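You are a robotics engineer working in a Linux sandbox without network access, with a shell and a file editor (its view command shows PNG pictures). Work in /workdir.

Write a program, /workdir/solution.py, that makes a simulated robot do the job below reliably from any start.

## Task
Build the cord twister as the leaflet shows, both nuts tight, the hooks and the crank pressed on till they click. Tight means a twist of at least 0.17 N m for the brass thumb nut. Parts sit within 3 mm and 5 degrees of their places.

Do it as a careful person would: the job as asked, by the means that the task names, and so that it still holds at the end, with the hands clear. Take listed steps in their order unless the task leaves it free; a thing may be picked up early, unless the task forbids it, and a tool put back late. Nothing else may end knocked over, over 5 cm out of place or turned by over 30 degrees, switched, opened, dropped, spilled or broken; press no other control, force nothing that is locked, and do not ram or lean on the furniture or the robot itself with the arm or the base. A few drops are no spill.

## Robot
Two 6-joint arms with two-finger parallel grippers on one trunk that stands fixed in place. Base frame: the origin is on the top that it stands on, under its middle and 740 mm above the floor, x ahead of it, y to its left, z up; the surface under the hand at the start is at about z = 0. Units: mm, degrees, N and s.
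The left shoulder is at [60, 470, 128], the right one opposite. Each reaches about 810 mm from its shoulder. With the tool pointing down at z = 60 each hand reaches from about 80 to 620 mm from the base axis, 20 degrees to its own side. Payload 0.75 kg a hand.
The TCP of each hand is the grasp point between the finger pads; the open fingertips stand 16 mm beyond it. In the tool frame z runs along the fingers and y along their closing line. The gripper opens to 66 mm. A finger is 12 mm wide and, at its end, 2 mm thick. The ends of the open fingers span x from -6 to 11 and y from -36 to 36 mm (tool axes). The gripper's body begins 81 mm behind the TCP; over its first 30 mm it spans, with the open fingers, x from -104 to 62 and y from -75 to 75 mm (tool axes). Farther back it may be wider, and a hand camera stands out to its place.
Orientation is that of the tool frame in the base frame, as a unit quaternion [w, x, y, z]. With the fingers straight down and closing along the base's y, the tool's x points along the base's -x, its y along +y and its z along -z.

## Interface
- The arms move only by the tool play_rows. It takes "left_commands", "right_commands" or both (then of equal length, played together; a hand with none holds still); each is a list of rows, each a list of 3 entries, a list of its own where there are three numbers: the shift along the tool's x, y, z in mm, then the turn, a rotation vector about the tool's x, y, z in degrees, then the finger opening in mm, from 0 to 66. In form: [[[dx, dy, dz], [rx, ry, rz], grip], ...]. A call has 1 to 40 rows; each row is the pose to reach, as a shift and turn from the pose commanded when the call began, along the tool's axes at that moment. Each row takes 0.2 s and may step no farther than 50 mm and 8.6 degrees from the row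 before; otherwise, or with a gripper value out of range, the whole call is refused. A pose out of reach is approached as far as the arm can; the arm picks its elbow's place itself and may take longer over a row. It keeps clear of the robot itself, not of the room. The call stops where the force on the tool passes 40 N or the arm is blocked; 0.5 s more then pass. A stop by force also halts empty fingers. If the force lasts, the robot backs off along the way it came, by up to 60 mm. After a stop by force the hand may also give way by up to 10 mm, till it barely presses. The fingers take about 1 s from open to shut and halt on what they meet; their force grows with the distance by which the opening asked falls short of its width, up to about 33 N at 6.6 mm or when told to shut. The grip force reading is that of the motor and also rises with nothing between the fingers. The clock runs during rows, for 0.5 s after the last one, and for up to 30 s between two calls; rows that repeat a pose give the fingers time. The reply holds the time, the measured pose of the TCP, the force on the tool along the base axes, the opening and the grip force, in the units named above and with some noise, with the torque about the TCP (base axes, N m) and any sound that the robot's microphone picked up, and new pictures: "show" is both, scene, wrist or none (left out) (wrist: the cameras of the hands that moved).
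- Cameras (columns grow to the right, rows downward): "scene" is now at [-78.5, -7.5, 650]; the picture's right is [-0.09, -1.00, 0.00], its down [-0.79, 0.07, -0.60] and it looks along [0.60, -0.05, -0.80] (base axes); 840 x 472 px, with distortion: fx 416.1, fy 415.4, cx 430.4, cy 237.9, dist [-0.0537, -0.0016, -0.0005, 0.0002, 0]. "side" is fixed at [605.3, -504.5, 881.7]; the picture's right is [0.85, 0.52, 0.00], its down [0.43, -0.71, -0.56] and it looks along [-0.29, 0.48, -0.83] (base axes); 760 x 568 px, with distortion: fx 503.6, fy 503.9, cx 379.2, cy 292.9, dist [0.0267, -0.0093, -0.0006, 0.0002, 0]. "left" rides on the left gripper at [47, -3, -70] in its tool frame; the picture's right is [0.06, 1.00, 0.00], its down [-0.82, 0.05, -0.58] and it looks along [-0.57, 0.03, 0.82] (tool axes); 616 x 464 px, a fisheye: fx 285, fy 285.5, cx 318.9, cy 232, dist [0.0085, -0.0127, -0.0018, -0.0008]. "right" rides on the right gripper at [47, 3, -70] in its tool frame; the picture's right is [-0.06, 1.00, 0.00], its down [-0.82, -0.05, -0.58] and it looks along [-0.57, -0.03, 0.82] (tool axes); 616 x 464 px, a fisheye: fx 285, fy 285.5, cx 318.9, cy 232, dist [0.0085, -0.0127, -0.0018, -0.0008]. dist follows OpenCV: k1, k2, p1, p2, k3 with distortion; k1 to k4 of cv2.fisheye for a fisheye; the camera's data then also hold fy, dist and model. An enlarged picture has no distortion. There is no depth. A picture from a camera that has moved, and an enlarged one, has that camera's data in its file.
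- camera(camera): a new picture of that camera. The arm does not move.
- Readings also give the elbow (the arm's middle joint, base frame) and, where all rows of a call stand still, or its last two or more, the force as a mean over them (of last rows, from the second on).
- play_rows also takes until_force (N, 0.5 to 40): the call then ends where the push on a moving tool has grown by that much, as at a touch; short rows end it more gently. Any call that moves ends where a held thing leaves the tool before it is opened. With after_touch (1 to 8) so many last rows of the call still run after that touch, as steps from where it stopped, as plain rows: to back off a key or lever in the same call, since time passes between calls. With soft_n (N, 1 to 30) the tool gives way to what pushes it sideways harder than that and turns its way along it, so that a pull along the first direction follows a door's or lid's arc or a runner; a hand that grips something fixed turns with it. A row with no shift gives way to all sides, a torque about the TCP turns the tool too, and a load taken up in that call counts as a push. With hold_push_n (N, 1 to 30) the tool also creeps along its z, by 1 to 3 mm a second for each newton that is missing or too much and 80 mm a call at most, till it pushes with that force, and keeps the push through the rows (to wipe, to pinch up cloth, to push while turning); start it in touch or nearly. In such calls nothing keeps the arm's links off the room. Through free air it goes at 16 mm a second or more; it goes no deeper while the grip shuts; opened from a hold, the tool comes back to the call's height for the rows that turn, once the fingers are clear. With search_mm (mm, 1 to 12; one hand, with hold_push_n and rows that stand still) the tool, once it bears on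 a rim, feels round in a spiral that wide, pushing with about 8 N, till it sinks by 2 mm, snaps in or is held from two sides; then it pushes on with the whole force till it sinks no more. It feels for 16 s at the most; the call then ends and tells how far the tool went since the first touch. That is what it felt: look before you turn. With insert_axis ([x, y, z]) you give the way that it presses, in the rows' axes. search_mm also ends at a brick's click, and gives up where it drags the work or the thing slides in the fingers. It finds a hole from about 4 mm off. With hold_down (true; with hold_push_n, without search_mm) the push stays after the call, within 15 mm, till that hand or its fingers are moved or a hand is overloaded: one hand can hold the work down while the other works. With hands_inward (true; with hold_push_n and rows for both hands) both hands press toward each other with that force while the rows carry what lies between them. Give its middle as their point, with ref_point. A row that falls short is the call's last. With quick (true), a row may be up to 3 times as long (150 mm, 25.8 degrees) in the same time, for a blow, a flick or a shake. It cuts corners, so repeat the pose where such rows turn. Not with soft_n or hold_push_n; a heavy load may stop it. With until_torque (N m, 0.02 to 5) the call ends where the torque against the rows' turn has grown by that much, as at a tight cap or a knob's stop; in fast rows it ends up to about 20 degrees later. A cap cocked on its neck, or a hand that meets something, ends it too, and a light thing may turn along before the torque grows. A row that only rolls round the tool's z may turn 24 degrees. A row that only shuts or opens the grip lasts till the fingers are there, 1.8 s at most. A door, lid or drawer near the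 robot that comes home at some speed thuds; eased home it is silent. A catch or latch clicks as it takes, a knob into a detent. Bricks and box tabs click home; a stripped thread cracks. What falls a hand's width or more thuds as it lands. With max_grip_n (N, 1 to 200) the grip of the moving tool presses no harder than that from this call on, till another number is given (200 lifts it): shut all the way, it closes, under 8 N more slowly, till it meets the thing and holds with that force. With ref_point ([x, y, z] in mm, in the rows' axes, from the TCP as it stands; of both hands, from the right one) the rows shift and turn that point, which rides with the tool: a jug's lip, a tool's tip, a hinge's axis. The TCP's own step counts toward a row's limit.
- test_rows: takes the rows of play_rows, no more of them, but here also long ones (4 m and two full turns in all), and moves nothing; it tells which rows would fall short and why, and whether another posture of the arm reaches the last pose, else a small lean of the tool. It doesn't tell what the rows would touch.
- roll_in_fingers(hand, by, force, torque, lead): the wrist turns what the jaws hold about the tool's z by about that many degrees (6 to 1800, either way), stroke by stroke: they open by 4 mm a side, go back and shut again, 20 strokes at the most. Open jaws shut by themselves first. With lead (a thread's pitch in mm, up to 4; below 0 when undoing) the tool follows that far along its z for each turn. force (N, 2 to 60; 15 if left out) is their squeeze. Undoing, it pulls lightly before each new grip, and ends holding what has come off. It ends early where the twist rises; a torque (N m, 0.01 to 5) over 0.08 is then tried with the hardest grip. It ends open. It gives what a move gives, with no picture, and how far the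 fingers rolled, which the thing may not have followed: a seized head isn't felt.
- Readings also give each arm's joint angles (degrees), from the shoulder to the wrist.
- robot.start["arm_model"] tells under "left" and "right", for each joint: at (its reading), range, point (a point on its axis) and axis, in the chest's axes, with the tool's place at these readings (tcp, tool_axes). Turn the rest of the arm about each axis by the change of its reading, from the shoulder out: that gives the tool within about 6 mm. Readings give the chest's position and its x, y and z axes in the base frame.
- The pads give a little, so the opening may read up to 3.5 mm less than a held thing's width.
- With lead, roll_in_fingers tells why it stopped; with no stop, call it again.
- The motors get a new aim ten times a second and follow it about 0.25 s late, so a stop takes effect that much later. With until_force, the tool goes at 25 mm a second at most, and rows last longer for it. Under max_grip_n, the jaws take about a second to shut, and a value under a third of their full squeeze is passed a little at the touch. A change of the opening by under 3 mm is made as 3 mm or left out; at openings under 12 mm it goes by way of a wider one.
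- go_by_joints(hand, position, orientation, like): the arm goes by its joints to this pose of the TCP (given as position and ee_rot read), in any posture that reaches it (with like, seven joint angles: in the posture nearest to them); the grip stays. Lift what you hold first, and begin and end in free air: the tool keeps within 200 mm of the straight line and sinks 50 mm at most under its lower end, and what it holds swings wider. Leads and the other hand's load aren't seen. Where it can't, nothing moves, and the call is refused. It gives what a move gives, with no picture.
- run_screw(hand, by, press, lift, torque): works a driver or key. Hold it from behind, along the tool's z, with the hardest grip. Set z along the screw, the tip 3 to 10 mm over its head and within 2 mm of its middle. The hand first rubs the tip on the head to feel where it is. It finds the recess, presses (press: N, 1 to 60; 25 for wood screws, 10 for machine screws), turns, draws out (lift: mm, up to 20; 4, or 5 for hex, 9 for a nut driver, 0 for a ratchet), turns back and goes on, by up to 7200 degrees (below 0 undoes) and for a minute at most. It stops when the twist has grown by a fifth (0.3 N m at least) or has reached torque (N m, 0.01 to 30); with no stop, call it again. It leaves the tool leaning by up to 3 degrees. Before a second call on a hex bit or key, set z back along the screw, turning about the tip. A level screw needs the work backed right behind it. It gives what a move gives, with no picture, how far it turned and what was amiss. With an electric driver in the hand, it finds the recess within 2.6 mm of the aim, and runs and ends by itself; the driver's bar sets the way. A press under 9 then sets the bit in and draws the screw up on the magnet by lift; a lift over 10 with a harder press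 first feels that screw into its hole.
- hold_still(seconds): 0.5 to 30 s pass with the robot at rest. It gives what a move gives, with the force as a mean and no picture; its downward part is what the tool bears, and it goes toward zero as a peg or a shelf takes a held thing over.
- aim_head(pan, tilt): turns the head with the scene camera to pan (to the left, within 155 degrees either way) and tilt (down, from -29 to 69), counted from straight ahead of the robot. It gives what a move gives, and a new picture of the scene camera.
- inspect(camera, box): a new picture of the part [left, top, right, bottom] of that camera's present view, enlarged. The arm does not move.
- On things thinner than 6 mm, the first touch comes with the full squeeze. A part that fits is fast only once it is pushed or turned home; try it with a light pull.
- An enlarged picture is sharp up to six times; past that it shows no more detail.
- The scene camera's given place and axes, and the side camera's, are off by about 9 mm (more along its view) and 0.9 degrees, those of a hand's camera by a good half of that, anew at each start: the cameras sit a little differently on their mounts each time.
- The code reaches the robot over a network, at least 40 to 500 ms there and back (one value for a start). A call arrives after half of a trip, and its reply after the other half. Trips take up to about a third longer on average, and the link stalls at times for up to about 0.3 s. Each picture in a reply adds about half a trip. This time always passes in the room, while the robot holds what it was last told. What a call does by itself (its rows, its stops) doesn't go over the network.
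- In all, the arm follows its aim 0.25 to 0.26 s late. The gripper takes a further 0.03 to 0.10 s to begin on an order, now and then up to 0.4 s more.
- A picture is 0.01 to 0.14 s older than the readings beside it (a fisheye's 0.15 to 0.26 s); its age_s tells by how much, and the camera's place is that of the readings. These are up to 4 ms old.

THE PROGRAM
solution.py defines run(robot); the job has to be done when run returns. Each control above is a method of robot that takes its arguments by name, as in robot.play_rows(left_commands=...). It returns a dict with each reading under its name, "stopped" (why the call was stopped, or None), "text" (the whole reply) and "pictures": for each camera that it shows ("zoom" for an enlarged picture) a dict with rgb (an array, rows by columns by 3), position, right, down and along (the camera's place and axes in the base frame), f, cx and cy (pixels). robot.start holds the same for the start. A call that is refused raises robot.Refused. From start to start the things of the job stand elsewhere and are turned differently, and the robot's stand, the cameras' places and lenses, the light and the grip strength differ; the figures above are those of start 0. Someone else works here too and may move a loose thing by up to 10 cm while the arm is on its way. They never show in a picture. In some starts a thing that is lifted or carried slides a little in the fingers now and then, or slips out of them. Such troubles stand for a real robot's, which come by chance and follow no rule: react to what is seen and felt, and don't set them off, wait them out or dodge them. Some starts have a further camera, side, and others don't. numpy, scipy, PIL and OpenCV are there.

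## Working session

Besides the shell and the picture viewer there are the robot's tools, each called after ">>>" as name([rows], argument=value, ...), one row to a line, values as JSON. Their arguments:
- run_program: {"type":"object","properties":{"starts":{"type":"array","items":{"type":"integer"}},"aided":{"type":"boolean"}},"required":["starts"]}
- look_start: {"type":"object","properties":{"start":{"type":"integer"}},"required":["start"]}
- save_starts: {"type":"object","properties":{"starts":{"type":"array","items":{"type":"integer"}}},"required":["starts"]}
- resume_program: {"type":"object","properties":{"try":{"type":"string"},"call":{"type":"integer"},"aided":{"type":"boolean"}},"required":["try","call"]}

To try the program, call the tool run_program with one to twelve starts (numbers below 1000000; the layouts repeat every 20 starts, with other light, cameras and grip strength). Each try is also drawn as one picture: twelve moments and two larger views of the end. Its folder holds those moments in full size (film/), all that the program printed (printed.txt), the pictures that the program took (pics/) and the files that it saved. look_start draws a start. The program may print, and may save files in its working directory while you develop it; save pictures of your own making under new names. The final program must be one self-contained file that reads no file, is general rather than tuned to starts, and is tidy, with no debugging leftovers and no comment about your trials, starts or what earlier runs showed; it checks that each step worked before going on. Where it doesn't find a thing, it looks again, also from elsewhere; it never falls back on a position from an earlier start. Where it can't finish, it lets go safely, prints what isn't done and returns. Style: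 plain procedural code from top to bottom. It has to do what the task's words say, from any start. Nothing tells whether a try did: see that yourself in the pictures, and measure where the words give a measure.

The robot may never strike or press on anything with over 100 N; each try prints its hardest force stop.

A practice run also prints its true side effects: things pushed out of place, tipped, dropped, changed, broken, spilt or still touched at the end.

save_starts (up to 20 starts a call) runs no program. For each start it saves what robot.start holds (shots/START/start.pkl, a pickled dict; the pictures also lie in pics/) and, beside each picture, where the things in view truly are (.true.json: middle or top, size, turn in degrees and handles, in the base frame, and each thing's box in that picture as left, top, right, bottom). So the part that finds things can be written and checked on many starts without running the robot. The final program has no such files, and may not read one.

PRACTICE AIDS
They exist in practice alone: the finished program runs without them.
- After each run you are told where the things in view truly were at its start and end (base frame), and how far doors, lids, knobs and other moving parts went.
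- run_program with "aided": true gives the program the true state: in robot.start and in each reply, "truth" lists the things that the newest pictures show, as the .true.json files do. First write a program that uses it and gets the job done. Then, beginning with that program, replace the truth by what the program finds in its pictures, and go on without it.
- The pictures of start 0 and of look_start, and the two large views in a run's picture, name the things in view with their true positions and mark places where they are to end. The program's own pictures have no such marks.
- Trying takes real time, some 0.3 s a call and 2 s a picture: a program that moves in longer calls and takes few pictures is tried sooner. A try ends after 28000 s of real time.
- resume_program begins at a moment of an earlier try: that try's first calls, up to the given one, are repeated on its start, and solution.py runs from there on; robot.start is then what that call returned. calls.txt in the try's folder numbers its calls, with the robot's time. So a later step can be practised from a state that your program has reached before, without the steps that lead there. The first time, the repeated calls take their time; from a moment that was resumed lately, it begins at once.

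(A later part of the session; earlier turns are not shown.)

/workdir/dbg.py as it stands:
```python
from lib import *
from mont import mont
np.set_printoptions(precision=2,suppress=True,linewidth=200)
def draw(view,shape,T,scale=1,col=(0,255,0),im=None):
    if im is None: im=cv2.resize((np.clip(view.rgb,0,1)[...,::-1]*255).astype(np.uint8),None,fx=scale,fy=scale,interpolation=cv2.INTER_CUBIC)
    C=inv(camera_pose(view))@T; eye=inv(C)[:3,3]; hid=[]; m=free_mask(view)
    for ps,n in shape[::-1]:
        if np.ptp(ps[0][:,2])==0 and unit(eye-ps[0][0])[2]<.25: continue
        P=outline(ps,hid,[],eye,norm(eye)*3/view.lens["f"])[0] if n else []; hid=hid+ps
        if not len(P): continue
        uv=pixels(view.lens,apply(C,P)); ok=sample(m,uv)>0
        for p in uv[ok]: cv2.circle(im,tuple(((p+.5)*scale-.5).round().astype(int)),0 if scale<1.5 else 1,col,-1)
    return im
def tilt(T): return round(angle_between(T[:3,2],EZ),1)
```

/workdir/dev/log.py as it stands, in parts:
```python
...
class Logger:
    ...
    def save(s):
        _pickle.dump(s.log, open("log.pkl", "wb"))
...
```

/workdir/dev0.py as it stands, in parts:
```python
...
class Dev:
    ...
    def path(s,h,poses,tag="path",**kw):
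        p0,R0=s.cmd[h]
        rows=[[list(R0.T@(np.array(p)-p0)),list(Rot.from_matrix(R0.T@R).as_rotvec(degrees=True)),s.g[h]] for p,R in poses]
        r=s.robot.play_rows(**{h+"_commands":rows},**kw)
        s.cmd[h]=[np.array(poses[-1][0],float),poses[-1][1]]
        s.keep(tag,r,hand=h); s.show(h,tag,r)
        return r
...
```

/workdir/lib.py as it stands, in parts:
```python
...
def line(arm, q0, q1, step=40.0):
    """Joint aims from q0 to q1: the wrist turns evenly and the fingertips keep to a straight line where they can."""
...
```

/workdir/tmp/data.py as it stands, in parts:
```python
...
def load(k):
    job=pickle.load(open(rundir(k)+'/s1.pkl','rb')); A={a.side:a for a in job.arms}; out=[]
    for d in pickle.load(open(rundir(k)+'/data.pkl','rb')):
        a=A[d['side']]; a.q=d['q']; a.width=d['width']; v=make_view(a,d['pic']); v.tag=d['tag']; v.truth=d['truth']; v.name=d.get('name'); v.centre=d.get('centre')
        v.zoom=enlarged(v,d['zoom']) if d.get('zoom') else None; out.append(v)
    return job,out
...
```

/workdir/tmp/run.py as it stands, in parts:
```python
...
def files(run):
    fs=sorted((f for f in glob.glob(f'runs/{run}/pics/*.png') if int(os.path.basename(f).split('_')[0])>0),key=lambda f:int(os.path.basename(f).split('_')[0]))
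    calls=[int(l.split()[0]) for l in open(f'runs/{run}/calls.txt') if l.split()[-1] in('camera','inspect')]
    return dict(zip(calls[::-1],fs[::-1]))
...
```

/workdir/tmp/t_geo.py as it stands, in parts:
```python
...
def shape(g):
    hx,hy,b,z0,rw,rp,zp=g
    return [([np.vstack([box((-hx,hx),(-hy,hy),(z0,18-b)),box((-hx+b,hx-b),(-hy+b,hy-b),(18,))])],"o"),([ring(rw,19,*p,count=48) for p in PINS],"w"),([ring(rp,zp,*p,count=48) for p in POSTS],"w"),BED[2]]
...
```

>>> run_program(starts=[1210,1231,1252,1273,1294,1315,1336,1357,1378,1399])

```text
start 1210: the program ran to its end; ended at 2170 s after 1108 calls; force stops 0; side effects: none; picture: runs/040_start1210/film.png
truly, at the start (base frame, mm): cord twister bed middle [280.0, -13.0, 26.0], turned -36.0 degrees; plain white gear middle [392.0, 403.0, 10.0], turned -167.0 degrees; plain white gear middle [342.0, 227.0, 12.0], turned -179.0 degrees; orange hook gear middle [409.0, 330.0, 23.0], turned 25.0 degrees; orange hook gear middle [287.0, 220.0, 23.0], turned 27.0 degrees; orange hook gear middle [418.0, 213.0, 23.0], turned 12.0 degrees; large black gear middle [267.0, 339.0, 23.0], turned 87.0 degrees; cover plate middle [315.0, -385.0, 17.0], turned 0.0 degrees; brass thumb nut middle [431.0, -182.0, 7.0], turned -156.0 degrees; brass thumb nut middle [263.0, -241.0, 13.0], turned -155.0 degrees; red hook middle [270.0, -280.0, 14.0], turned 139.0 degrees; red hook middle [442.0, -251.0, 14.0], turned 37.0 degrees; red hook middle [375.0, -244.0, 14.0], turned 78.0 degrees; black crank middle [231.0, -297.0, 14.0], turned 157.0 degrees; parts board middle [315.0, 275.0, 7.0], turned -90.0 degrees; leaflet middle [570.0, -20.0, 133.0], turned -90.0 degrees
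truly, at the end (base frame, mm): cord twister bed middle [280.0, -12.0, 26.0], turned -41.0 degrees; plain white gear middle [291.0, -23.0, 24.0], turned 33.0 degrees; plain white gear middle [245.0, 17.0, 24.0], turned -177.0 degrees; orange hook gear middle [251.0, 47.0, 35.0], turned -10.0 degrees; orange hook gear middle [268.0, -2.0, 35.0], turned 21.0 degrees; orange hook gear middle [216.0, 7.0, 35.0], turned -66.0 degrees; large black gear middle [320.0, -47.0, 35.0], turned 61.0 degrees; cover plate middle [282.0, -13.0, 34.0], turned -40.0 degrees; brass thumb nut middle [199.0, 57.0, 44.0], turned 119.0 degrees; brass thumb nut middle [366.0, -86.0, 44.0], turned -156.0 degrees; red hook middle [268.0, -2.0, 60.0], turned -99.0 degrees; red hook middle [251.0, 47.0, 60.0], turned -123.0 degrees; red hook middle [216.0, 7.0, 60.0], turned 118.0 degrees; black crank middle [333.0, -53.0, 60.0], turned -27.0 degrees; yellow t-shirt middle [312.0, 591.0, 32.0], its own corners (two of the hem, then the upper outer ends) [[391.0, 595.0, 1.0], [319.0, 587.0, 1.0], [263.0, 689.0, 1.0], [367.0, 514.0, 1.0]], the middle of its top edge [228.0, 614.0, 5.0], 20% lying open; parts board middle [317.0, -314.0, 10.0], turned -91.0 degrees
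The cord twister is built.

start 1231: the program ran to its end; ended at 2234 s after 1059 calls; force stops 0; side effects: none; picture: runs/040_start1231/film.png
truly, at the start (base frame, mm): cord twister bed middle [319.0, 57.0, 26.0], turned 174.0 degrees; plain white gear middle [387.0, 244.0, 10.0], turned 52.0 degrees; plain white gear middle [325.0, 243.0, 10.0], turned -3.0 degrees; orange hook gear middle [342.0, 431.0, 23.0], turned -138.0 degrees; orange hook gear middle [305.0, 339.0, 23.0], turned -36.0 degrees; orange hook gear middle [444.0, 332.0, 23.0], turned 91.0 degrees; large black gear middle [480.0, 511.0, 21.0], turned 178.0 degrees; cover plate middle [365.0, -285.0, 17.0], turned 0.0 degrees; brass thumb nut middle [393.0, -98.0, 13.0], turned 14.0 degrees; brass thumb nut middle [356.0, -207.0, 13.0], turned 60.0 degrees; red hook middle [354.0, -166.0, 14.0], turned -125.0 degrees; red hook middle [344.0, -85.0, 8.0], turned -28.0 degrees; red hook middle [339.0, -133.0, 14.0], turned -56.0 degrees; black crank middle [199.0, -139.0, 8.0], turned 11.0 degrees; parts board middle [365.0, 375.0, 7.0], turned -90.0 degrees; parts board middle [365.0, -215.0, 10.0], turned -90.0 degrees
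truly, at the end (base frame, mm): cord twister bed middle [318.0, 62.0, 26.0], turned 175.0 degrees; plain white gear middle [302.0, 63.0, 24.0], turned 70.0 degrees; plain white gear middle [363.0, 59.0, 24.0], turned 10.0 degrees; orange hook gear middle [333.0, 61.0, 35.0], turned -155.0 degrees; orange hook gear middle [380.0, 84.0, 35.0], turned -123.0 degrees; orange hook gear middle [376.0, 31.0, 35.0], turned -5.0 degrees; large black gear middle [265.0, 66.0, 35.0], turned 35.0 degrees; cover plate middle [314.0, 63.0, 34.0], turned 176.0 degrees; brass thumb nut middle [204.0, 71.0, 44.0], turned 50.0 degrees; brass thumb nut middle [424.0, 54.0, 44.0], turned 12.0 degrees; red hook middle [380.0, 84.0, 60.0], turned 157.0 degrees; red hook middle [333.0, 61.0, 60.0], turned 94.0 degrees; red hook middle [376.0, 31.0, 60.0], turned -153.0 degrees; black crank middle [257.0, 54.0, 60.0], turned -122.0 degrees; parts board middle [365.0, 375.0, 7.0], turned -90.0 degrees; yellow t-shirt middle [362.0, 691.0, 32.0], its own corners (two of the hem, then the upper outer ends) [[441.0, 696.0, 1.0], [369.0, 687.0, 1.0], [312.0, 789.0, 1.0], [417.0, 614.0, 1.0]], the middle of its top edge [278.0, 714.0, 5.0], 20% lying open
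The cord twister is built.

start 1252: the program ran to its end; ended at 1869 s after 1038 calls; force stops 0; side effects: none; picture: runs/040_start1252/film.png
truly, at the start (base frame, mm): cord twister bed middle [360.0, 76.0, 26.0], turned 22.0 degrees; plain white gear middle [438.0, 214.0, 12.0], turned -8.0 degrees; plain white gear middle [470.0, 397.0, 12.0], turned 171.0 degrees; orange hook gear middle [369.0, 439.0, 23.0], turned 81.0 degrees; orange hook gear middle [313.0, 219.0, 23.0], turned -156.0 degrees; orange hook gear middle [312.0, 327.0, 23.0], turned 130.0 degrees; large black gear middle [380.0, 362.0, 23.0], turned -79.0 degrees; cover plate middle [350.0, -350.0, 17.0], turned -6.0 degrees; brass thumb nut middle [490.0, -135.0, 7.0], turned -93.0 degrees; brass thumb nut middle [331.0, -225.0, 13.0], turned -81.0 degrees; red hook middle [435.0, -262.0, 14.0], turned -82.0 degrees; red hook middle [387.0, -173.0, 14.0], turned -178.0 degrees; red hook middle [334.0, -183.0, 14.0], turned 27.0 degrees; black crank middle [252.0, -144.0, 12.0], turned 139.0 degrees; parts board middle [357.0, -280.0, 10.0], turned -96.0 degrees; parts board middle [365.0, 325.0, 7.0], turned -90.0 degrees
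truly, at the end (base frame, mm): cord twister bed middle [357.0, 82.0, 26.0], turned 22.0 degrees; plain white gear middle [315.0, 65.0, 24.0], turned -82.0 degrees; plain white gear middle [372.0, 87.0, 24.0], turned 127.0 degrees; orange hook gear middle [291.0, 84.0, 35.0], turned 21.0 degrees; orange hook gear middle [311.0, 35.0, 35.0], turned 171.0 degrees; orange hook gear middle [344.0, 76.0, 35.0], turned 140.0 degrees; large black gear middle [407.0, 102.0, 35.0], turned -98.0 degrees; cover plate middle [361.0, 84.0, 34.0], turned 22.0 degrees; brass thumb nut middle [463.0, 124.0, 44.0], turned -150.0 degrees; brass thumb nut middle [259.0, 42.0, 44.0], turned -114.0 degrees; red hook middle [291.0, 84.0, 60.0], turned 75.0 degrees; red hook middle [311.0, 35.0, 60.0], turned -147.0 degrees; red hook middle [344.0, 76.0, 60.0], turned -167.0 degrees; black crank middle [418.0, 94.0, 60.0], turned -36.0 degrees; parts board middle [364.0, 325.0, 7.0], turned -90.0 degrees; yellow t-shirt middle [362.0, 641.0, 32.0], its own corners (two of the hem, then the upper outer ends) [[441.0, 646.0, 1.0], [369.0, 637.0, 1.0], [312.0, 739.0, 1.0], [417.0, 564.0, 1.0]], the middle of its top edge [278.0, 664.0, 5.0], 20% lying open
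The cord twister is built.

start 1273: the program ran to its end; ended at 1772 s after 951 calls; force stops 0; side effects: none; picture: runs/040_start1273/film.png
truly, at the start (base frame, mm): cord twister bed middle [319.0, 39.0, 26.0], turned 76.0 degrees; plain white gear middle [438.0, 268.0, 12.0], turned -19.0 degrees; plain white gear middle [304.0, 230.0, 12.0], turned -66.0 degrees; orange hook gear middle [389.0, 362.0, 23.0], turned -13.0 degrees; orange hook gear middle [436.0, 433.0, 23.0], turned -134.0 degrees; orange hook gear middle [371.0, 458.0, 20.0], turned 170.0 degrees; large black gear middle [330.0, 391.0, 23.0], turned -94.0 degrees; cover plate middle [346.0, -348.0, 17.0], turned -3.0 degrees; brass thumb nut middle [478.0, -235.0, 13.0], turned 179.0 degrees; brass thumb nut middle [359.0, -236.0, 13.0], turned 99.0 degrees; red hook middle [403.0, -255.0, 14.0], turned 52.0 degrees; red hook middle [367.0, -190.0, 14.0], turned -131.0 degrees; red hook middle [452.0, -296.0, 14.0], turned -90.0 degrees; black crank middle [214.0, -242.0, 16.0], turned 30.0 degrees; parts board middle [350.0, -278.0, 10.0], turned -93.0 degrees; parts board middle [365.0, 325.0, 7.0], turned -90.0 degrees
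truly, at the end (base frame, mm): cord twister bed middle [315.0, 39.0, 26.0], turned 76.0 degrees; plain white gear middle [319.0, 54.0, 24.0], turned 121.0 degrees; plain white gear middle [304.0, -4.0, 24.0], turned -27.0 degrees; orange hook gear middle [311.0, 25.0, 35.0], turned -74.0 degrees; orange hook gear middle [326.0, -25.0, 35.0], turned 165.0 degrees; orange hook gear middle [275.0, -12.0, 35.0], turned -106.0 degrees; large black gear middle [328.0, 91.0, 35.0], turned -123.0 degrees; cover plate middle [316.0, 44.0, 34.0], turned 76.0 degrees; brass thumb nut middle [343.0, 150.0, 44.0], turned 140.0 degrees; brass thumb nut middle [289.0, -64.0, 44.0], turned 52.0 degrees; red hook middle [326.0, -25.0, 60.0], turned -135.0 degrees; red hook middle [311.0, 25.0, 60.0], turned 45.0 degrees; red hook middle [274.0, -13.0, 60.0], turned -124.0 degrees; black crank middle [314.0, 90.0, 60.0], turned -175.0 degrees; parts board middle [365.0, 325.0, 7.0], turned -90.0 degrees; yellow t-shirt middle [362.0, 641.0, 32.0], its own corners (two of the hem, then the upper outer ends) [[441.0, 645.0, 1.0], [369.0, 637.0, 1.0], [313.0, 739.0, 1.0], [417.0, 564.0, 1.0]], the middle of its top edge [278.0, 664.0, 5.0], 20% lying open
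The cord twister is built.

start 1294: the program ran to its end; ended at 2035 s after 1102 calls; force stops 0; side effects: none; picture: runs/040_start1294/film.png
truly, at the start (base frame, mm): cord twister bed middle [278.0, 53.0, 26.0], turned -4.0 degrees; plain white gear middle [265.0, 235.0, 12.0], turned -69.0 degrees; plain white gear middle [374.0, 213.0, 12.0], turned -124.0 degrees; orange hook gear middle [342.0, 352.0, 23.0], turned 140.0 degrees; orange hook gear middle [421.0, 382.0, 23.0], turned 136.0 degrees; orange hook gear middle [299.0, 145.0, 21.0], turned 176.0 degrees; large black gear middle [257.0, 320.0, 23.0], turned 86.0 degrees; cover plate middle [315.0, -385.0, 17.0], turned 0.0 degrees; brass thumb nut middle [378.0, -185.0, 9.0], turned -113.0 degrees; brass thumb nut middle [372.0, -284.0, 13.0], turned -84.0 degrees; red hook middle [315.0, -318.0, 14.0], turned 109.0 degrees; red hook middle [434.0, -190.0, 8.0], turned 34.0 degrees; red hook middle [292.0, -218.0, 14.0], turned 50.0 degrees; black crank middle [241.0, -307.0, 14.0], turned -106.0 degrees; parts board middle [315.0, 275.0, 7.0], turned -90.0 degrees; leaflet middle [576.0, -12.0, 133.0], turned -90.0 degrees
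truly, at the end (base frame, mm): cord twister bed middle [277.0, 60.0, 26.0], turned -4.0 degrees; plain white gear middle [293.0, 59.0, 24.0], turned -142.0 degrees; orange hook gear middle [263.0, 62.0, 35.0], turned 144.0 degrees; orange hook gear middle [215.0, 39.0, 35.0], turned 26.0 degrees; orange hook gear middle [219.0, 91.0, 35.0], turned -154.0 degrees; large black gear middle [331.0, 57.0, 35.0], turned 80.0 degrees; cover plate middle [282.0, 61.0, 34.0], turned -4.0 degrees; brass thumb nut middle [391.0, 52.0, 44.0], turned -138.0 degrees; brass thumb nut middle [171.0, 68.0, 44.0], turned -102.0 degrees; red hook middle [219.0, 91.0, 60.0], turned 118.0 degrees; red hook middle [215.0, 39.0, 60.0], turned 70.0 degrees; red hook middle [263.0, 62.0, 60.0], turned -138.0 degrees; black crank middle [343.0, 49.0, 60.0], turned -35.0 degrees; yellow t-shirt middle [312.0, 591.0, 32.0], its own corners (two of the hem, then the upper outer ends) [[391.0, 595.0, 1.0], [319.0, 587.0, 1.0], [262.0, 689.0, 1.0], [367.0, 514.0, 1.0]], the middle of its top edge [228.0, 614.0, 5.0], 20% lying open; parts board middle [316.0, -315.0, 10.0], turned -90.0 degrees; parts board middle [315.0, 275.0, 7.0], turned -90.0 degrees
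The cord twister is built.

start 1315: the program ran to its end; ended at 1905 s after 1003 calls; force stops 0; side effects: none; picture: runs/040_start1315/film.png
truly, at the start (base frame, mm): cord twister bed middle [348.0, 8.0, 26.0], turned 154.0 degrees; plain white gear middle [454.0, 266.0, 12.0], turned -107.0 degrees; plain white gear middle [343.0, 198.0, 12.0], turned 95.0 degrees; orange hook gear middle [456.0, 449.0, 21.0], turned 171.0 degrees; orange hook gear middle [426.0, 185.0, 21.0], turned 84.0 degrees; orange hook gear middle [428.0, 364.0, 23.0], turned -70.0 degrees; large black gear middle [332.0, 411.0, 23.0], turned 67.0 degrees; cover plate middle [322.0, -341.0, 17.0], turned -13.0 degrees; brass thumb nut middle [518.0, -286.0, 7.0], turned -140.0 degrees; brass thumb nut middle [318.0, -217.0, 13.0], turned -93.0 degrees; red hook middle [323.0, -260.0, 14.0], turned 82.0 degrees; red hook middle [318.0, -144.0, 8.0], turned -21.0 degrees; red hook middle [395.0, -174.0, 14.0], turned 44.0 degrees; black crank middle [262.0, -219.0, 14.0], turned 110.0 degrees; parts board middle [355.0, 313.0, 7.0], turned -88.0 degrees; leaflet middle [620.0, 29.0, 133.0], turned -91.0 degrees
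truly, at the end (base frame, mm): cord twister bed middle [346.0, 5.0, 26.0], turned 150.0 degrees; plain white gear middle [385.0, -17.0, 24.0], turned -165.0 degrees; plain white gear middle [332.0, 13.0, 24.0], turned 15.0 degrees; orange hook gear middle [358.0, -2.0, 35.0], turned 32.0 degrees; orange hook gear middle [384.0, -48.0, 35.0], turned 123.0 degrees; orange hook gear middle [411.0, -2.0, 35.0], turned -60.0 degrees; large black gear middle [299.0, 32.0, 35.0], turned 10.0 degrees; cover plate middle [341.0, 7.0, 34.0], turned 150.0 degrees; brass thumb nut middle [438.0, -48.0, 44.0], turned -173.0 degrees; brass thumb nut middle [247.0, 62.0, 44.0], turned -142.0 degrees; red hook middle [384.0, -48.0, 60.0], turned -144.0 degrees; red hook middle [358.0, -2.0, 60.0], turned 92.0 degrees; red hook middle [411.0, -2.0, 60.0], turned -164.0 degrees; black crank middle [288.0, 41.0, 60.0], turned 139.0 degrees; parts board middle [355.0, 313.0, 7.0], turned -88.0 degrees; parts board middle [334.0, -269.0, 10.0], turned -103.0 degrees
The cord twister is built.

start 1336: the program ran to its end; ended at 2189 s after 1152 calls; force stops 0; side effects: none; picture: runs/040_start1336/film.png
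truly, at the start (base frame, mm): cord twister bed middle [309.0, 32.0, 26.0], turned -1.0 degrees; plain white gear middle [359.0, 351.0, 12.0], turned -169.0 degrees; plain white gear middle [408.0, 503.0, 10.0], turned -83.0 degrees; orange hook gear middle [250.0, 353.0, 23.0], turned -23.0 degrees; orange hook gear middle [377.0, 271.0, 23.0], turned -163.0 degrees; orange hook gear middle [435.0, 242.0, 20.0], turned -179.0 degrees; large black gear middle [309.0, 244.0, 21.0], turned 38.0 degrees; cover plate middle [282.0, -298.0, 17.0], turned -1.0 degrees; brass thumb nut middle [275.0, -181.0, 13.0], turned -161.0 degrees; brass thumb nut middle [363.0, -211.0, 13.0], turned -27.0 degrees; red hook middle [484.0, -171.0, 8.0], turned -79.0 degrees; red hook middle [388.0, -123.0, 14.0], turned -116.0 degrees; red hook middle [402.0, -198.0, 14.0], turned 101.0 degrees; black crank middle [165.0, -108.0, 16.0], turned -147.0 degrees; leaflet middle [570.0, 80.0, 133.0], turned -90.0 degrees; parts board middle [283.0, -228.0, 10.0], turned -91.0 degrees
truly, at the end (base frame, mm): cord twister bed middle [308.0, 34.0, 26.0], turned -2.0 degrees; plain white gear middle [263.0, 36.0, 24.0], turned 160.0 degrees; plain white gear middle [324.0, 34.0, 24.0], turned 163.0 degrees; orange hook gear middle [294.0, 35.0, 35.0], turned -1.0 degrees; orange hook gear middle [247.0, 10.0, 35.0], turned 124.0 degrees; orange hook gear middle [249.0, 63.0, 35.0], turned -151.0 degrees; large black gear middle [362.0, 32.0, 35.0], turned 79.0 degrees; cover plate middle [313.0, 35.0, 34.0], turned -2.0 degrees; brass thumb nut middle [422.0, 30.0, 44.0], turned 153.0 degrees; brass thumb nut middle [202.0, 38.0, 44.0], turned 4.0 degrees; red hook middle [294.0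, 35.0, 60.0], turned -128.0 degrees; red hook middle [247.0, 10.0, 60.0], turned -169.0 degrees; red hook middle [249.0, 63.0, 60.0], turned 81.0 degrees; black crank middle [351.0, 23.0, 60.0], turned -138.0 degrees; parts board middle [315.0, 375.0, 7.0], turned -90.0 degrees; yellow t-shirt middle [312.0, 691.0, 32.0], its own corners (two of the hem, then the upper outer ends) [[391.0, 695.0, 1.0], [319.0, 687.0, 1.0], [262.0, 789.0, 1.0], [367.0, 614.0, 1.0]], the middle of its top edge [228.0, 714.0, 5.0], 20% lying open
The cord twister is built.

start 1357: the program ran to its end; ended at 2409 s after 1148 calls; force stops 0; side effects: none; picture: runs/040_start1357/film.png
truly, at the start (base frame, mm): cord twister bed middle [278.0, -39.0, 26.0], turned 17.0 degrees; plain white gear middle [414.0, 146.0, 10.0], turned -156.0 degrees; plain white gear middle [310.0, 147.0, 10.0], turned 5.0 degrees; orange hook gear middle [349.0, 330.0, 23.0], turned 132.0 degrees; orange hook gear middle [400.0, 200.0, 23.0], turned -90.0 degrees; orange hook gear middle [267.0, 297.0, 23.0], turned 11.0 degrees; large black gear middle [277.0, 389.0, 23.0], turned 52.0 degrees; cover plate middle [312.0, -422.0, 17.0], turned -2.0 degrees; brass thumb nut middle [299.0, -310.0, 13.0], turned -83.0 degrees; brass thumb nut middle [377.0, -316.0, 13.0], turned -91.0 degrees; red hook middle [461.0, -276.0, 11.0], turned -125.0 degrees; red hook middle [261.0, -342.0, 14.0], turned -9.0 degrees; red hook middle [299.0, -354.0, 14.0], turned -114.0 degrees; black crank middle [159.0, -289.0, 13.0], turned 43.0 degrees; parts board middle [315.0, 275.0, 7.0], turned -90.0 degrees; leaflet middle [570.0, -20.0, 133.0], turned -90.0 degrees
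truly, at the end (base frame, mm): cord twister bed middle [277.0, -47.0, 26.0], turned 14.0 degrees; plain white gear middle [293.0, -43.0, 24.0], turned -29.0 degrees; plain white gear middle [234.0, -58.0, 24.0], turned -33.0 degrees; orange hook gear middle [226.0, -87.0, 35.0], turned 44.0 degrees; orange hook gear middle [213.0, -36.0, 35.0], turned -135.0 degrees; orange hook gear middle [263.0, -50.0, 35.0], turned 73.0 degrees; large black gear middle [330.0, -34.0, 35.0], turned 15.0 degrees; cover plate middle [282.0, -45.0, 34.0], turned 14.0 degrees; brass thumb nut middle [388.0, -19.0, 44.0], turned 141.0 degrees; brass thumb nut middle [175.0, -73.0, 44.0], turned -114.0 degrees; red hook middle [213.0, -36.0, 60.0], turned 39.0 degrees; red hook middle [263.0, -50.0, 60.0], turned 128.0 degrees; red hook middle [226.0, -87.0, 60.0], turned -116.0 degrees; black crank middle [330.0, -48.0, 60.0], turned -89.0 degrees; yellow t-shirt middle [312.0, 591.0, 32.0], its own corners (two of the hem, then the upper outer ends) [[391.0, 595.0, 1.0], [319.0, 587.0, 1.0], [263.0, 689.0, 1.0], [367.0, 514.0, 1.0]], the middle of its top edge [228.0, 614.0, 5.0], 20% lying open; parts board middle [311.0, -352.0, 10.0], turned -92.0 degrees
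The cord twister is built.

start 1378: the program ran to its end; ended at 2349 s after 1132 calls; force stops 0; side effects: none; picture: runs/040_start1378/film.png
truly, at the start (base frame, mm): cord twister bed middle [262.0, 29.0, 26.0], turned 11.0 degrees; plain white gear middle [332.0, 192.0, 12.0], turned -23.0 degrees; plain white gear middle [381.0, 343.0, 12.0], turned -82.0 degrees; orange hook gear middle [400.0, 415.0, 22.0], turned 67.0 degrees; orange hook gear middle [272.0, 163.0, 23.0], turned -116.0 degrees; orange hook gear middle [267.0, 238.0, 23.0], turned 74.0 degrees; large black gear middle [305.0, 358.0, 23.0], turned -87.0 degrees; cover plate middle [314.0, -398.0, 17.0], turned -1.0 degrees; brass thumb nut middle [267.0, -181.0, 7.0], turned 176.0 degrees; brass thumb nut middle [255.0, -264.0, 13.0], turned 52.0 degrees; red hook middle [337.0, -302.0, 14.0], turned 56.0 degrees; red hook middle [313.0, -226.0, 14.0], turned -39.0 degrees; red hook middle [465.0, -354.0, 8.0], turned 176.0 degrees; black crank middle [181.0, -250.0, 16.0], turned 178.0 degrees; parts board middle [309.0, 283.0, 7.0], turned -87.0 degrees; leaflet middle [570.0, -20.0, 133.0], turned -90.0 degrees
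truly, at the end (base frame, mm): cord twister bed middle [313.0, 10.0, 26.0], turned 18.0 degrees; plain white gear middle [328.0, 15.0, 24.0], turned 1.0 degrees; plain white gear middle [271.0, -3.0, 24.0], turned -87.0 degrees; orange hook gear middle [248.0, 17.0, 35.0], turned 106.0 degrees; orange hook gear middle [264.0, -33.0, 35.0], turned -162.0 degrees; orange hook gear middle [299.0, 6.0, 35.0], turned 107.0 degrees; large black gear middle [364.0, 27.0, 35.0], turned -120.0 degrees; cover plate middle [316.0, 12.0, 34.0], turned 18.0 degrees; brass thumb nut middle [212.0, -22.0, 44.0], turned 175.0 degrees; brass thumb nut middle [422.0, 45.0, 44.0], turned -19.0 degrees; red hook middle [264.0, -33.0, 60.0], turned -118.0 degrees; red hook middle [299.0, 6.0, 60.0], turned -130.0 degrees; red hook middle [248.0, 17.0, 60.0], turned 178.0 degrees; black crank middle [375.0, 17.0, 60.0], turned -42.0 degrees; yellow t-shirt middle [312.0, 591.0, 32.0], its own corners (two of the hem, then the upper outer ends) [[391.0, 595.0, 1.0], [319.0, 587.0, 1.0], [262.0, 689.0, 1.0], [367.0, 514.0, 1.0]], the middle of its top edge [228.0, 614.0, 5.0], 20% lying open; parts board middle [322.0, -331.0, 10.0], turned -92.0 degrees
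The cord twister is built.

start 1399: the program ran to its end; ended at 2385 s after 1181 calls; force stops 0; side effects: none; picture: runs/040_start1399/film.png
truly, at the start (base frame, mm): cord twister bed middle [317.0, 0.0, 26.0], turned 165.0 degrees; plain white gear middle [300.0, 405.0, 12.0], turned -58.0 degrees; plain white gear middle [317.0, 296.0, 12.0], turned 130.0 degrees; orange hook gear middle [467.0, 458.0, 23.0], turned -143.0 degrees; orange hook gear middle [471.0, 332.0, 23.0], turned -141.0 degrees; orange hook gear middle [381.0, 210.0, 20.0], turned -67.0 degrees; large black gear middle [377.0, 459.0, 23.0], turned 170.0 degrees; cover plate middle [367.0, -341.0, 17.0], turned 1.0 degrees; brass thumb nut middle [429.0, -133.0, 7.0], turned -36.0 degrees; brass thumb nut middle [515.0, -247.0, 9.0], turned 77.0 degrees; red hook middle [355.0, -262.0, 14.0], turned -62.0 degrees; red hook middle [476.0, -96.0, 8.0], turned 85.0 degrees; red hook middle [365.0, -139.0, 10.0], turned 177.0 degrees; black crank middle [260.0, -216.0, 14.0], turned 29.0 degrees; parts board middle [360.0, 346.0, 7.0], turned -93.0 degrees; leaflet middle [631.0, 70.0, 133.0], turned -89.0 degrees
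truly, at the end (base frame, mm): cord twister bed middle [314.0, -3.0, 26.0], turned 160.0 degrees; plain white gear middle [356.0, -19.0, 24.0], turned -120.0 degrees; plain white gear middle [299.0, 2.0, 24.0], turned 120.0 degrees; orange hook gear middle [327.0, -8.0, 35.0], turned -174.0 degrees; orange hook gear middle [362.0, -48.0, 35.0], turned 156.0 degrees; orange hook gear middle [379.0, 1.0, 35.0], turned -112.0 degrees; large black gear middle [263.0, 15.0, 35.0], turned 100.0 degrees; cover plate middle [309.0, -1.0, 34.0], turned 160.0 degrees; brass thumb nut middle [414.0, -39.0, 44.0], turned -88.0 degrees; brass thumb nut middle [207.0, 35.0, 44.0], turned 33.0 degrees; red hook middle [327.0, -8.0, 60.0], turned 77.0 degrees; red hook middle [362.0, -48.0, 60.0], turned -46.0 degrees; red hook middle [379.0, 1.0, 60.0], turned -81.0 degrees; black crank middle [259.0, 2.0, 60.0], turned -109.0 degrees; parts board middle [360.0, 346.0, 7.0], turned -93.0 degrees; yellow t-shirt middle [362.0, 641.0, 32.0], its own corners (two of the hem, then the upper outer ends) [[441.0, 646.0, 1.0], [369.0, 637.0, 1.0], [312.0, 739.0, 1.0], [417.0, 564.0, 1.0]], the middle of its top edge [278.0, 664.0, 5.0], 20% lying open
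The cord twister is built.
```

View /workdir/runs/040_start1378/film.png

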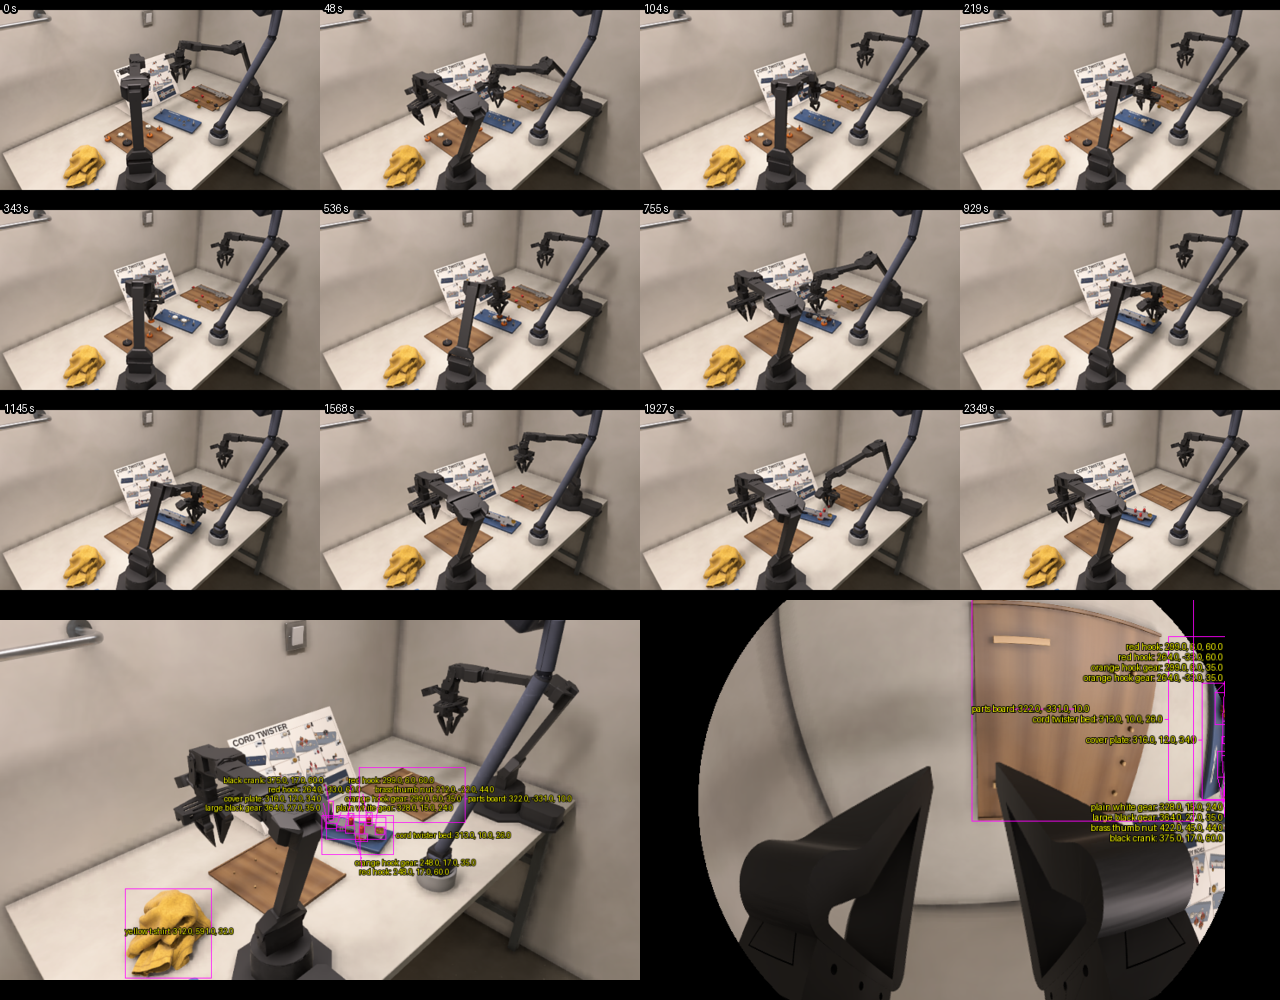

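```bash
cd /workdir; cat tmp/run.py; cat runs/040_start1378/pics/100_*.json | head -30; cut -d' ' -f4- runs/040_start1378/calls.txt | sort | uniq -c
```

```text
from dbg import *
import pickle,json,glob,os
def state(path):
    job=pickle.load(open(path,'rb')); K={k.name:k for k in (WHITE_GEAR,ORANGE_GEAR,BLACK_GEAR,PLATE,NUT,HOOK,CRANK)}
    job.built=[(K[k.name],T) for k,T in job.built]; job.litter=np.zeros((0,3)); return job
def files(run):
    fs=sorted((f for f in glob.glob(f'runs/{run}/pics/*.png') if int(os.path.basename(f).split('_')[0])>0),key=lambda f:int(os.path.basename(f).split('_')[0]))
    calls=[int(l.split()[0]) for l in open(f'runs/{run}/calls.txt') if l.split()[-1] in('camera','inspect')]
    return dict(zip(calls[::-1],fs[::-1]))
def pic(job,run,n,width=66):
    F=files(run); n=max(k for k in F if k<=n); f=F[n]; side=os.path.basename(f)[:-4].split('_')[1]
    p=json.load(open(f[:-4]+'.json')); p['rgb']=cv2.imread(f)[...,::-1]
    if side=='zoom': return enlarged(pic(job,run,n-1,width),p)
    a={a.side:a for a in job.arms}[side]; a.q=inverse(a,given_camera_pose(p)@inv(a.given_mount)); a.width=width
    return make_view(a,p)
{"position": [353.5, 353.9, 158.6], "right": [0.4137, 0.9099, 0.0305], "down": [0.6719, -0.3278, 0.6642], "along": [0.6143, -0.2543, -0.7469], "f": 285.0, "cx": 318.9, "cy": 232.0, "fy": 285.5, "dist": [0.0085, -0.0127, -0.0018, -0.0008], "model": "fisheye", "age_s": 0.219}    158 camera
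    180 hold_still
    105 inspect
    689 play_rows
```

```bash
cd /workdir && python3 -c "
from PIL import Image, ImageDraw
import glob
P=sorted(glob.glob('runs/040_start1378/film/*.png'))
m=Image.new('RGB',(1600,960))
for k,p in enumerate(P):
    i=Image.open(p).crop((270,180,430,308)).resize((400,320),Image.LANCZOS); d=ImageDraw.Draw(i); d.text((5,5),p.split('/')[-1],fill='red'); d.line((330,0,330,320),fill='lime'); d.line((0,250,400,250),fill='lime'); m.paste(i,(400*(k%4),320*(k//4)))
m.save('tmp/m.png')
"
```

```text
(no output)
```

View /workdir/tmp/m.png

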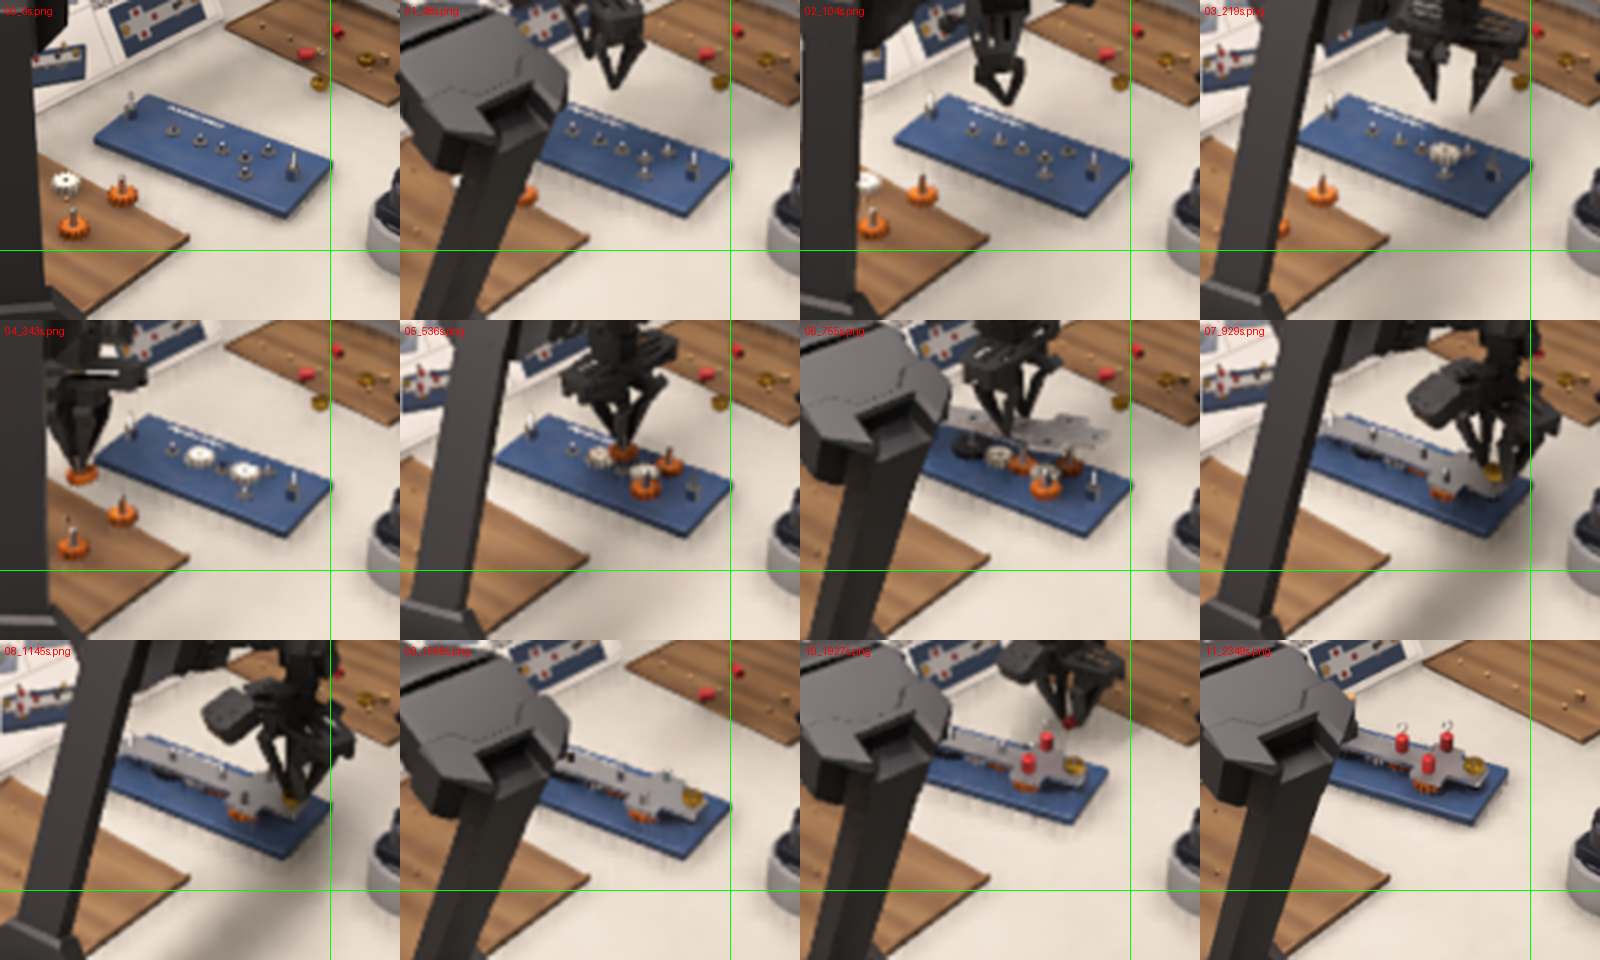

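```bash
cd /workdir && cat > tmp/seq.py <<'EOF'
from run import *
import sys
run_=sys.argv[1]; t0,t1=float(sys.argv[2]),float(sys.argv[3])
T={int(l.split()[0]):float(l.split()[1]) for l in open(f'runs/{run_}/calls.txt')}
F=files(run_); ims=[]
for n in sorted(F):
    if t0<=T[n]<=t1 and ('zoom' not in F[n] or len(sys.argv)>4):
        p=json.load(open(F[n][:-4]+'.json')); print(n,T[n],os.path.basename(F[n]),p['position'],p['along'])
        im=cv2.imread(F[n]); im=cv2.resize(im,(int(290*im.shape[1]/im.shape[0]),290),interpolation=cv2.INTER_AREA)
        c=np.zeros((290,385,3),np.uint8); w=min(385,im.shape[1]); c[:,:w]=im[:,:w]
        cv2.putText(c,f'{n} {T[n]:.0f}s',(5,20),0,0.6,(0,0,255),2); ims.append(c)
while len(ims)%5: ims.append(ims[0]*0)
cv2.imwrite('tmp/m.png',np.vstack([np.hstack(ims[k:k+5]) for k in range(0,len(ims),5)]))
EOF
./py tmp/seq.py 040_start1378 1560 1930
```

```text
759 1564.6 822_right.png [229.9, -198.5, 319.5] [0.583, -0.0853, -0.8079]
763 1574.5 827_right.png [475.5, -327.3, 122.1] [-0.079, -0.4455, -0.8918]
781 1616.3 845_right.png [289.5, -162.0, 146.0] [0.4013, 0.4473, -0.7993]
789 1630.4 853_left.png [219.3, -89.8, 72.1] [0.8049, -0.58, -0.1256]
803 1666.5 868_left.png [169.2, 16.9, 179.1] [0.1524, 0.1171, -0.9814]
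808 1677.2 873_left.png [170.4, 16.7, 168.4] [0.1533, 0.0947, -0.9837]
819 1696.3 884_left.png [185.5, 67.8, 178.7] [0.1984, -0.6137, -0.7642]
822 1700.3 887_left.png [273.5, 83.1, 313.0] [0.3566, -0.6221, -0.6969]
825 1704.5 890_left.png [234.3, 39.8, 188.3] [0.2558, -0.6063, -0.753]
830 1712.0 895_left.png [199.8, 10.9, 171.9] [0.6113, -0.0235, -0.791]
846 1747.1 912_left.png [235.7, 42.2, 171.5] [0.2497, -0.5782, -0.7768]
852 1757.3 918_right.png [276.4, -309.2, 329.8] [0.5572, -0.0919, -0.8253]
855 1761.7 921_right.png [306.0, -318.0, 156.6] [0.5475, 0.2844, -0.7871]
861 1775.2 927_right.png [402.9, -351.7, 72.5] [-0.8243, 0.5406, -0.1682]
873 1800.1 939_right.png [296.7, -34.1, 179.6] [-0.1542, -0.075, -0.9852]
878 1813.5 944_right.png [294.8, -34.4, 157.2] [-0.1538, -0.0632, -0.986]
889 1830.7 956_right.png [257.5, -64.5, 180.2] [0.3304, 0.4964, -0.8027]
894 1835.5 961_right.png [247.7, -73.4, 170.4] [0.2816, 0.4597, -0.8422]
909 1862.5 976_right.png [256.1, -67.0, 173.9] [0.3134, 0.5043, -0.8047]
913 1868.4 980_right.png [283.0, -301.9, 315.6] [0.5485, -0.1021, -0.8299]
916 1873.1 983_right.png [301.4, -244.6, 143.1] [0.4739, 0.3708, -0.7988]
920 1882.0 987_right.png [235.0, -193.6, 299.2] [0.5602, -0.1226, -0.8193]
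924 1890.5 991_right.png [291.4, -254.3, 115.5] [0.3802, 0.3673, -0.8488]
```

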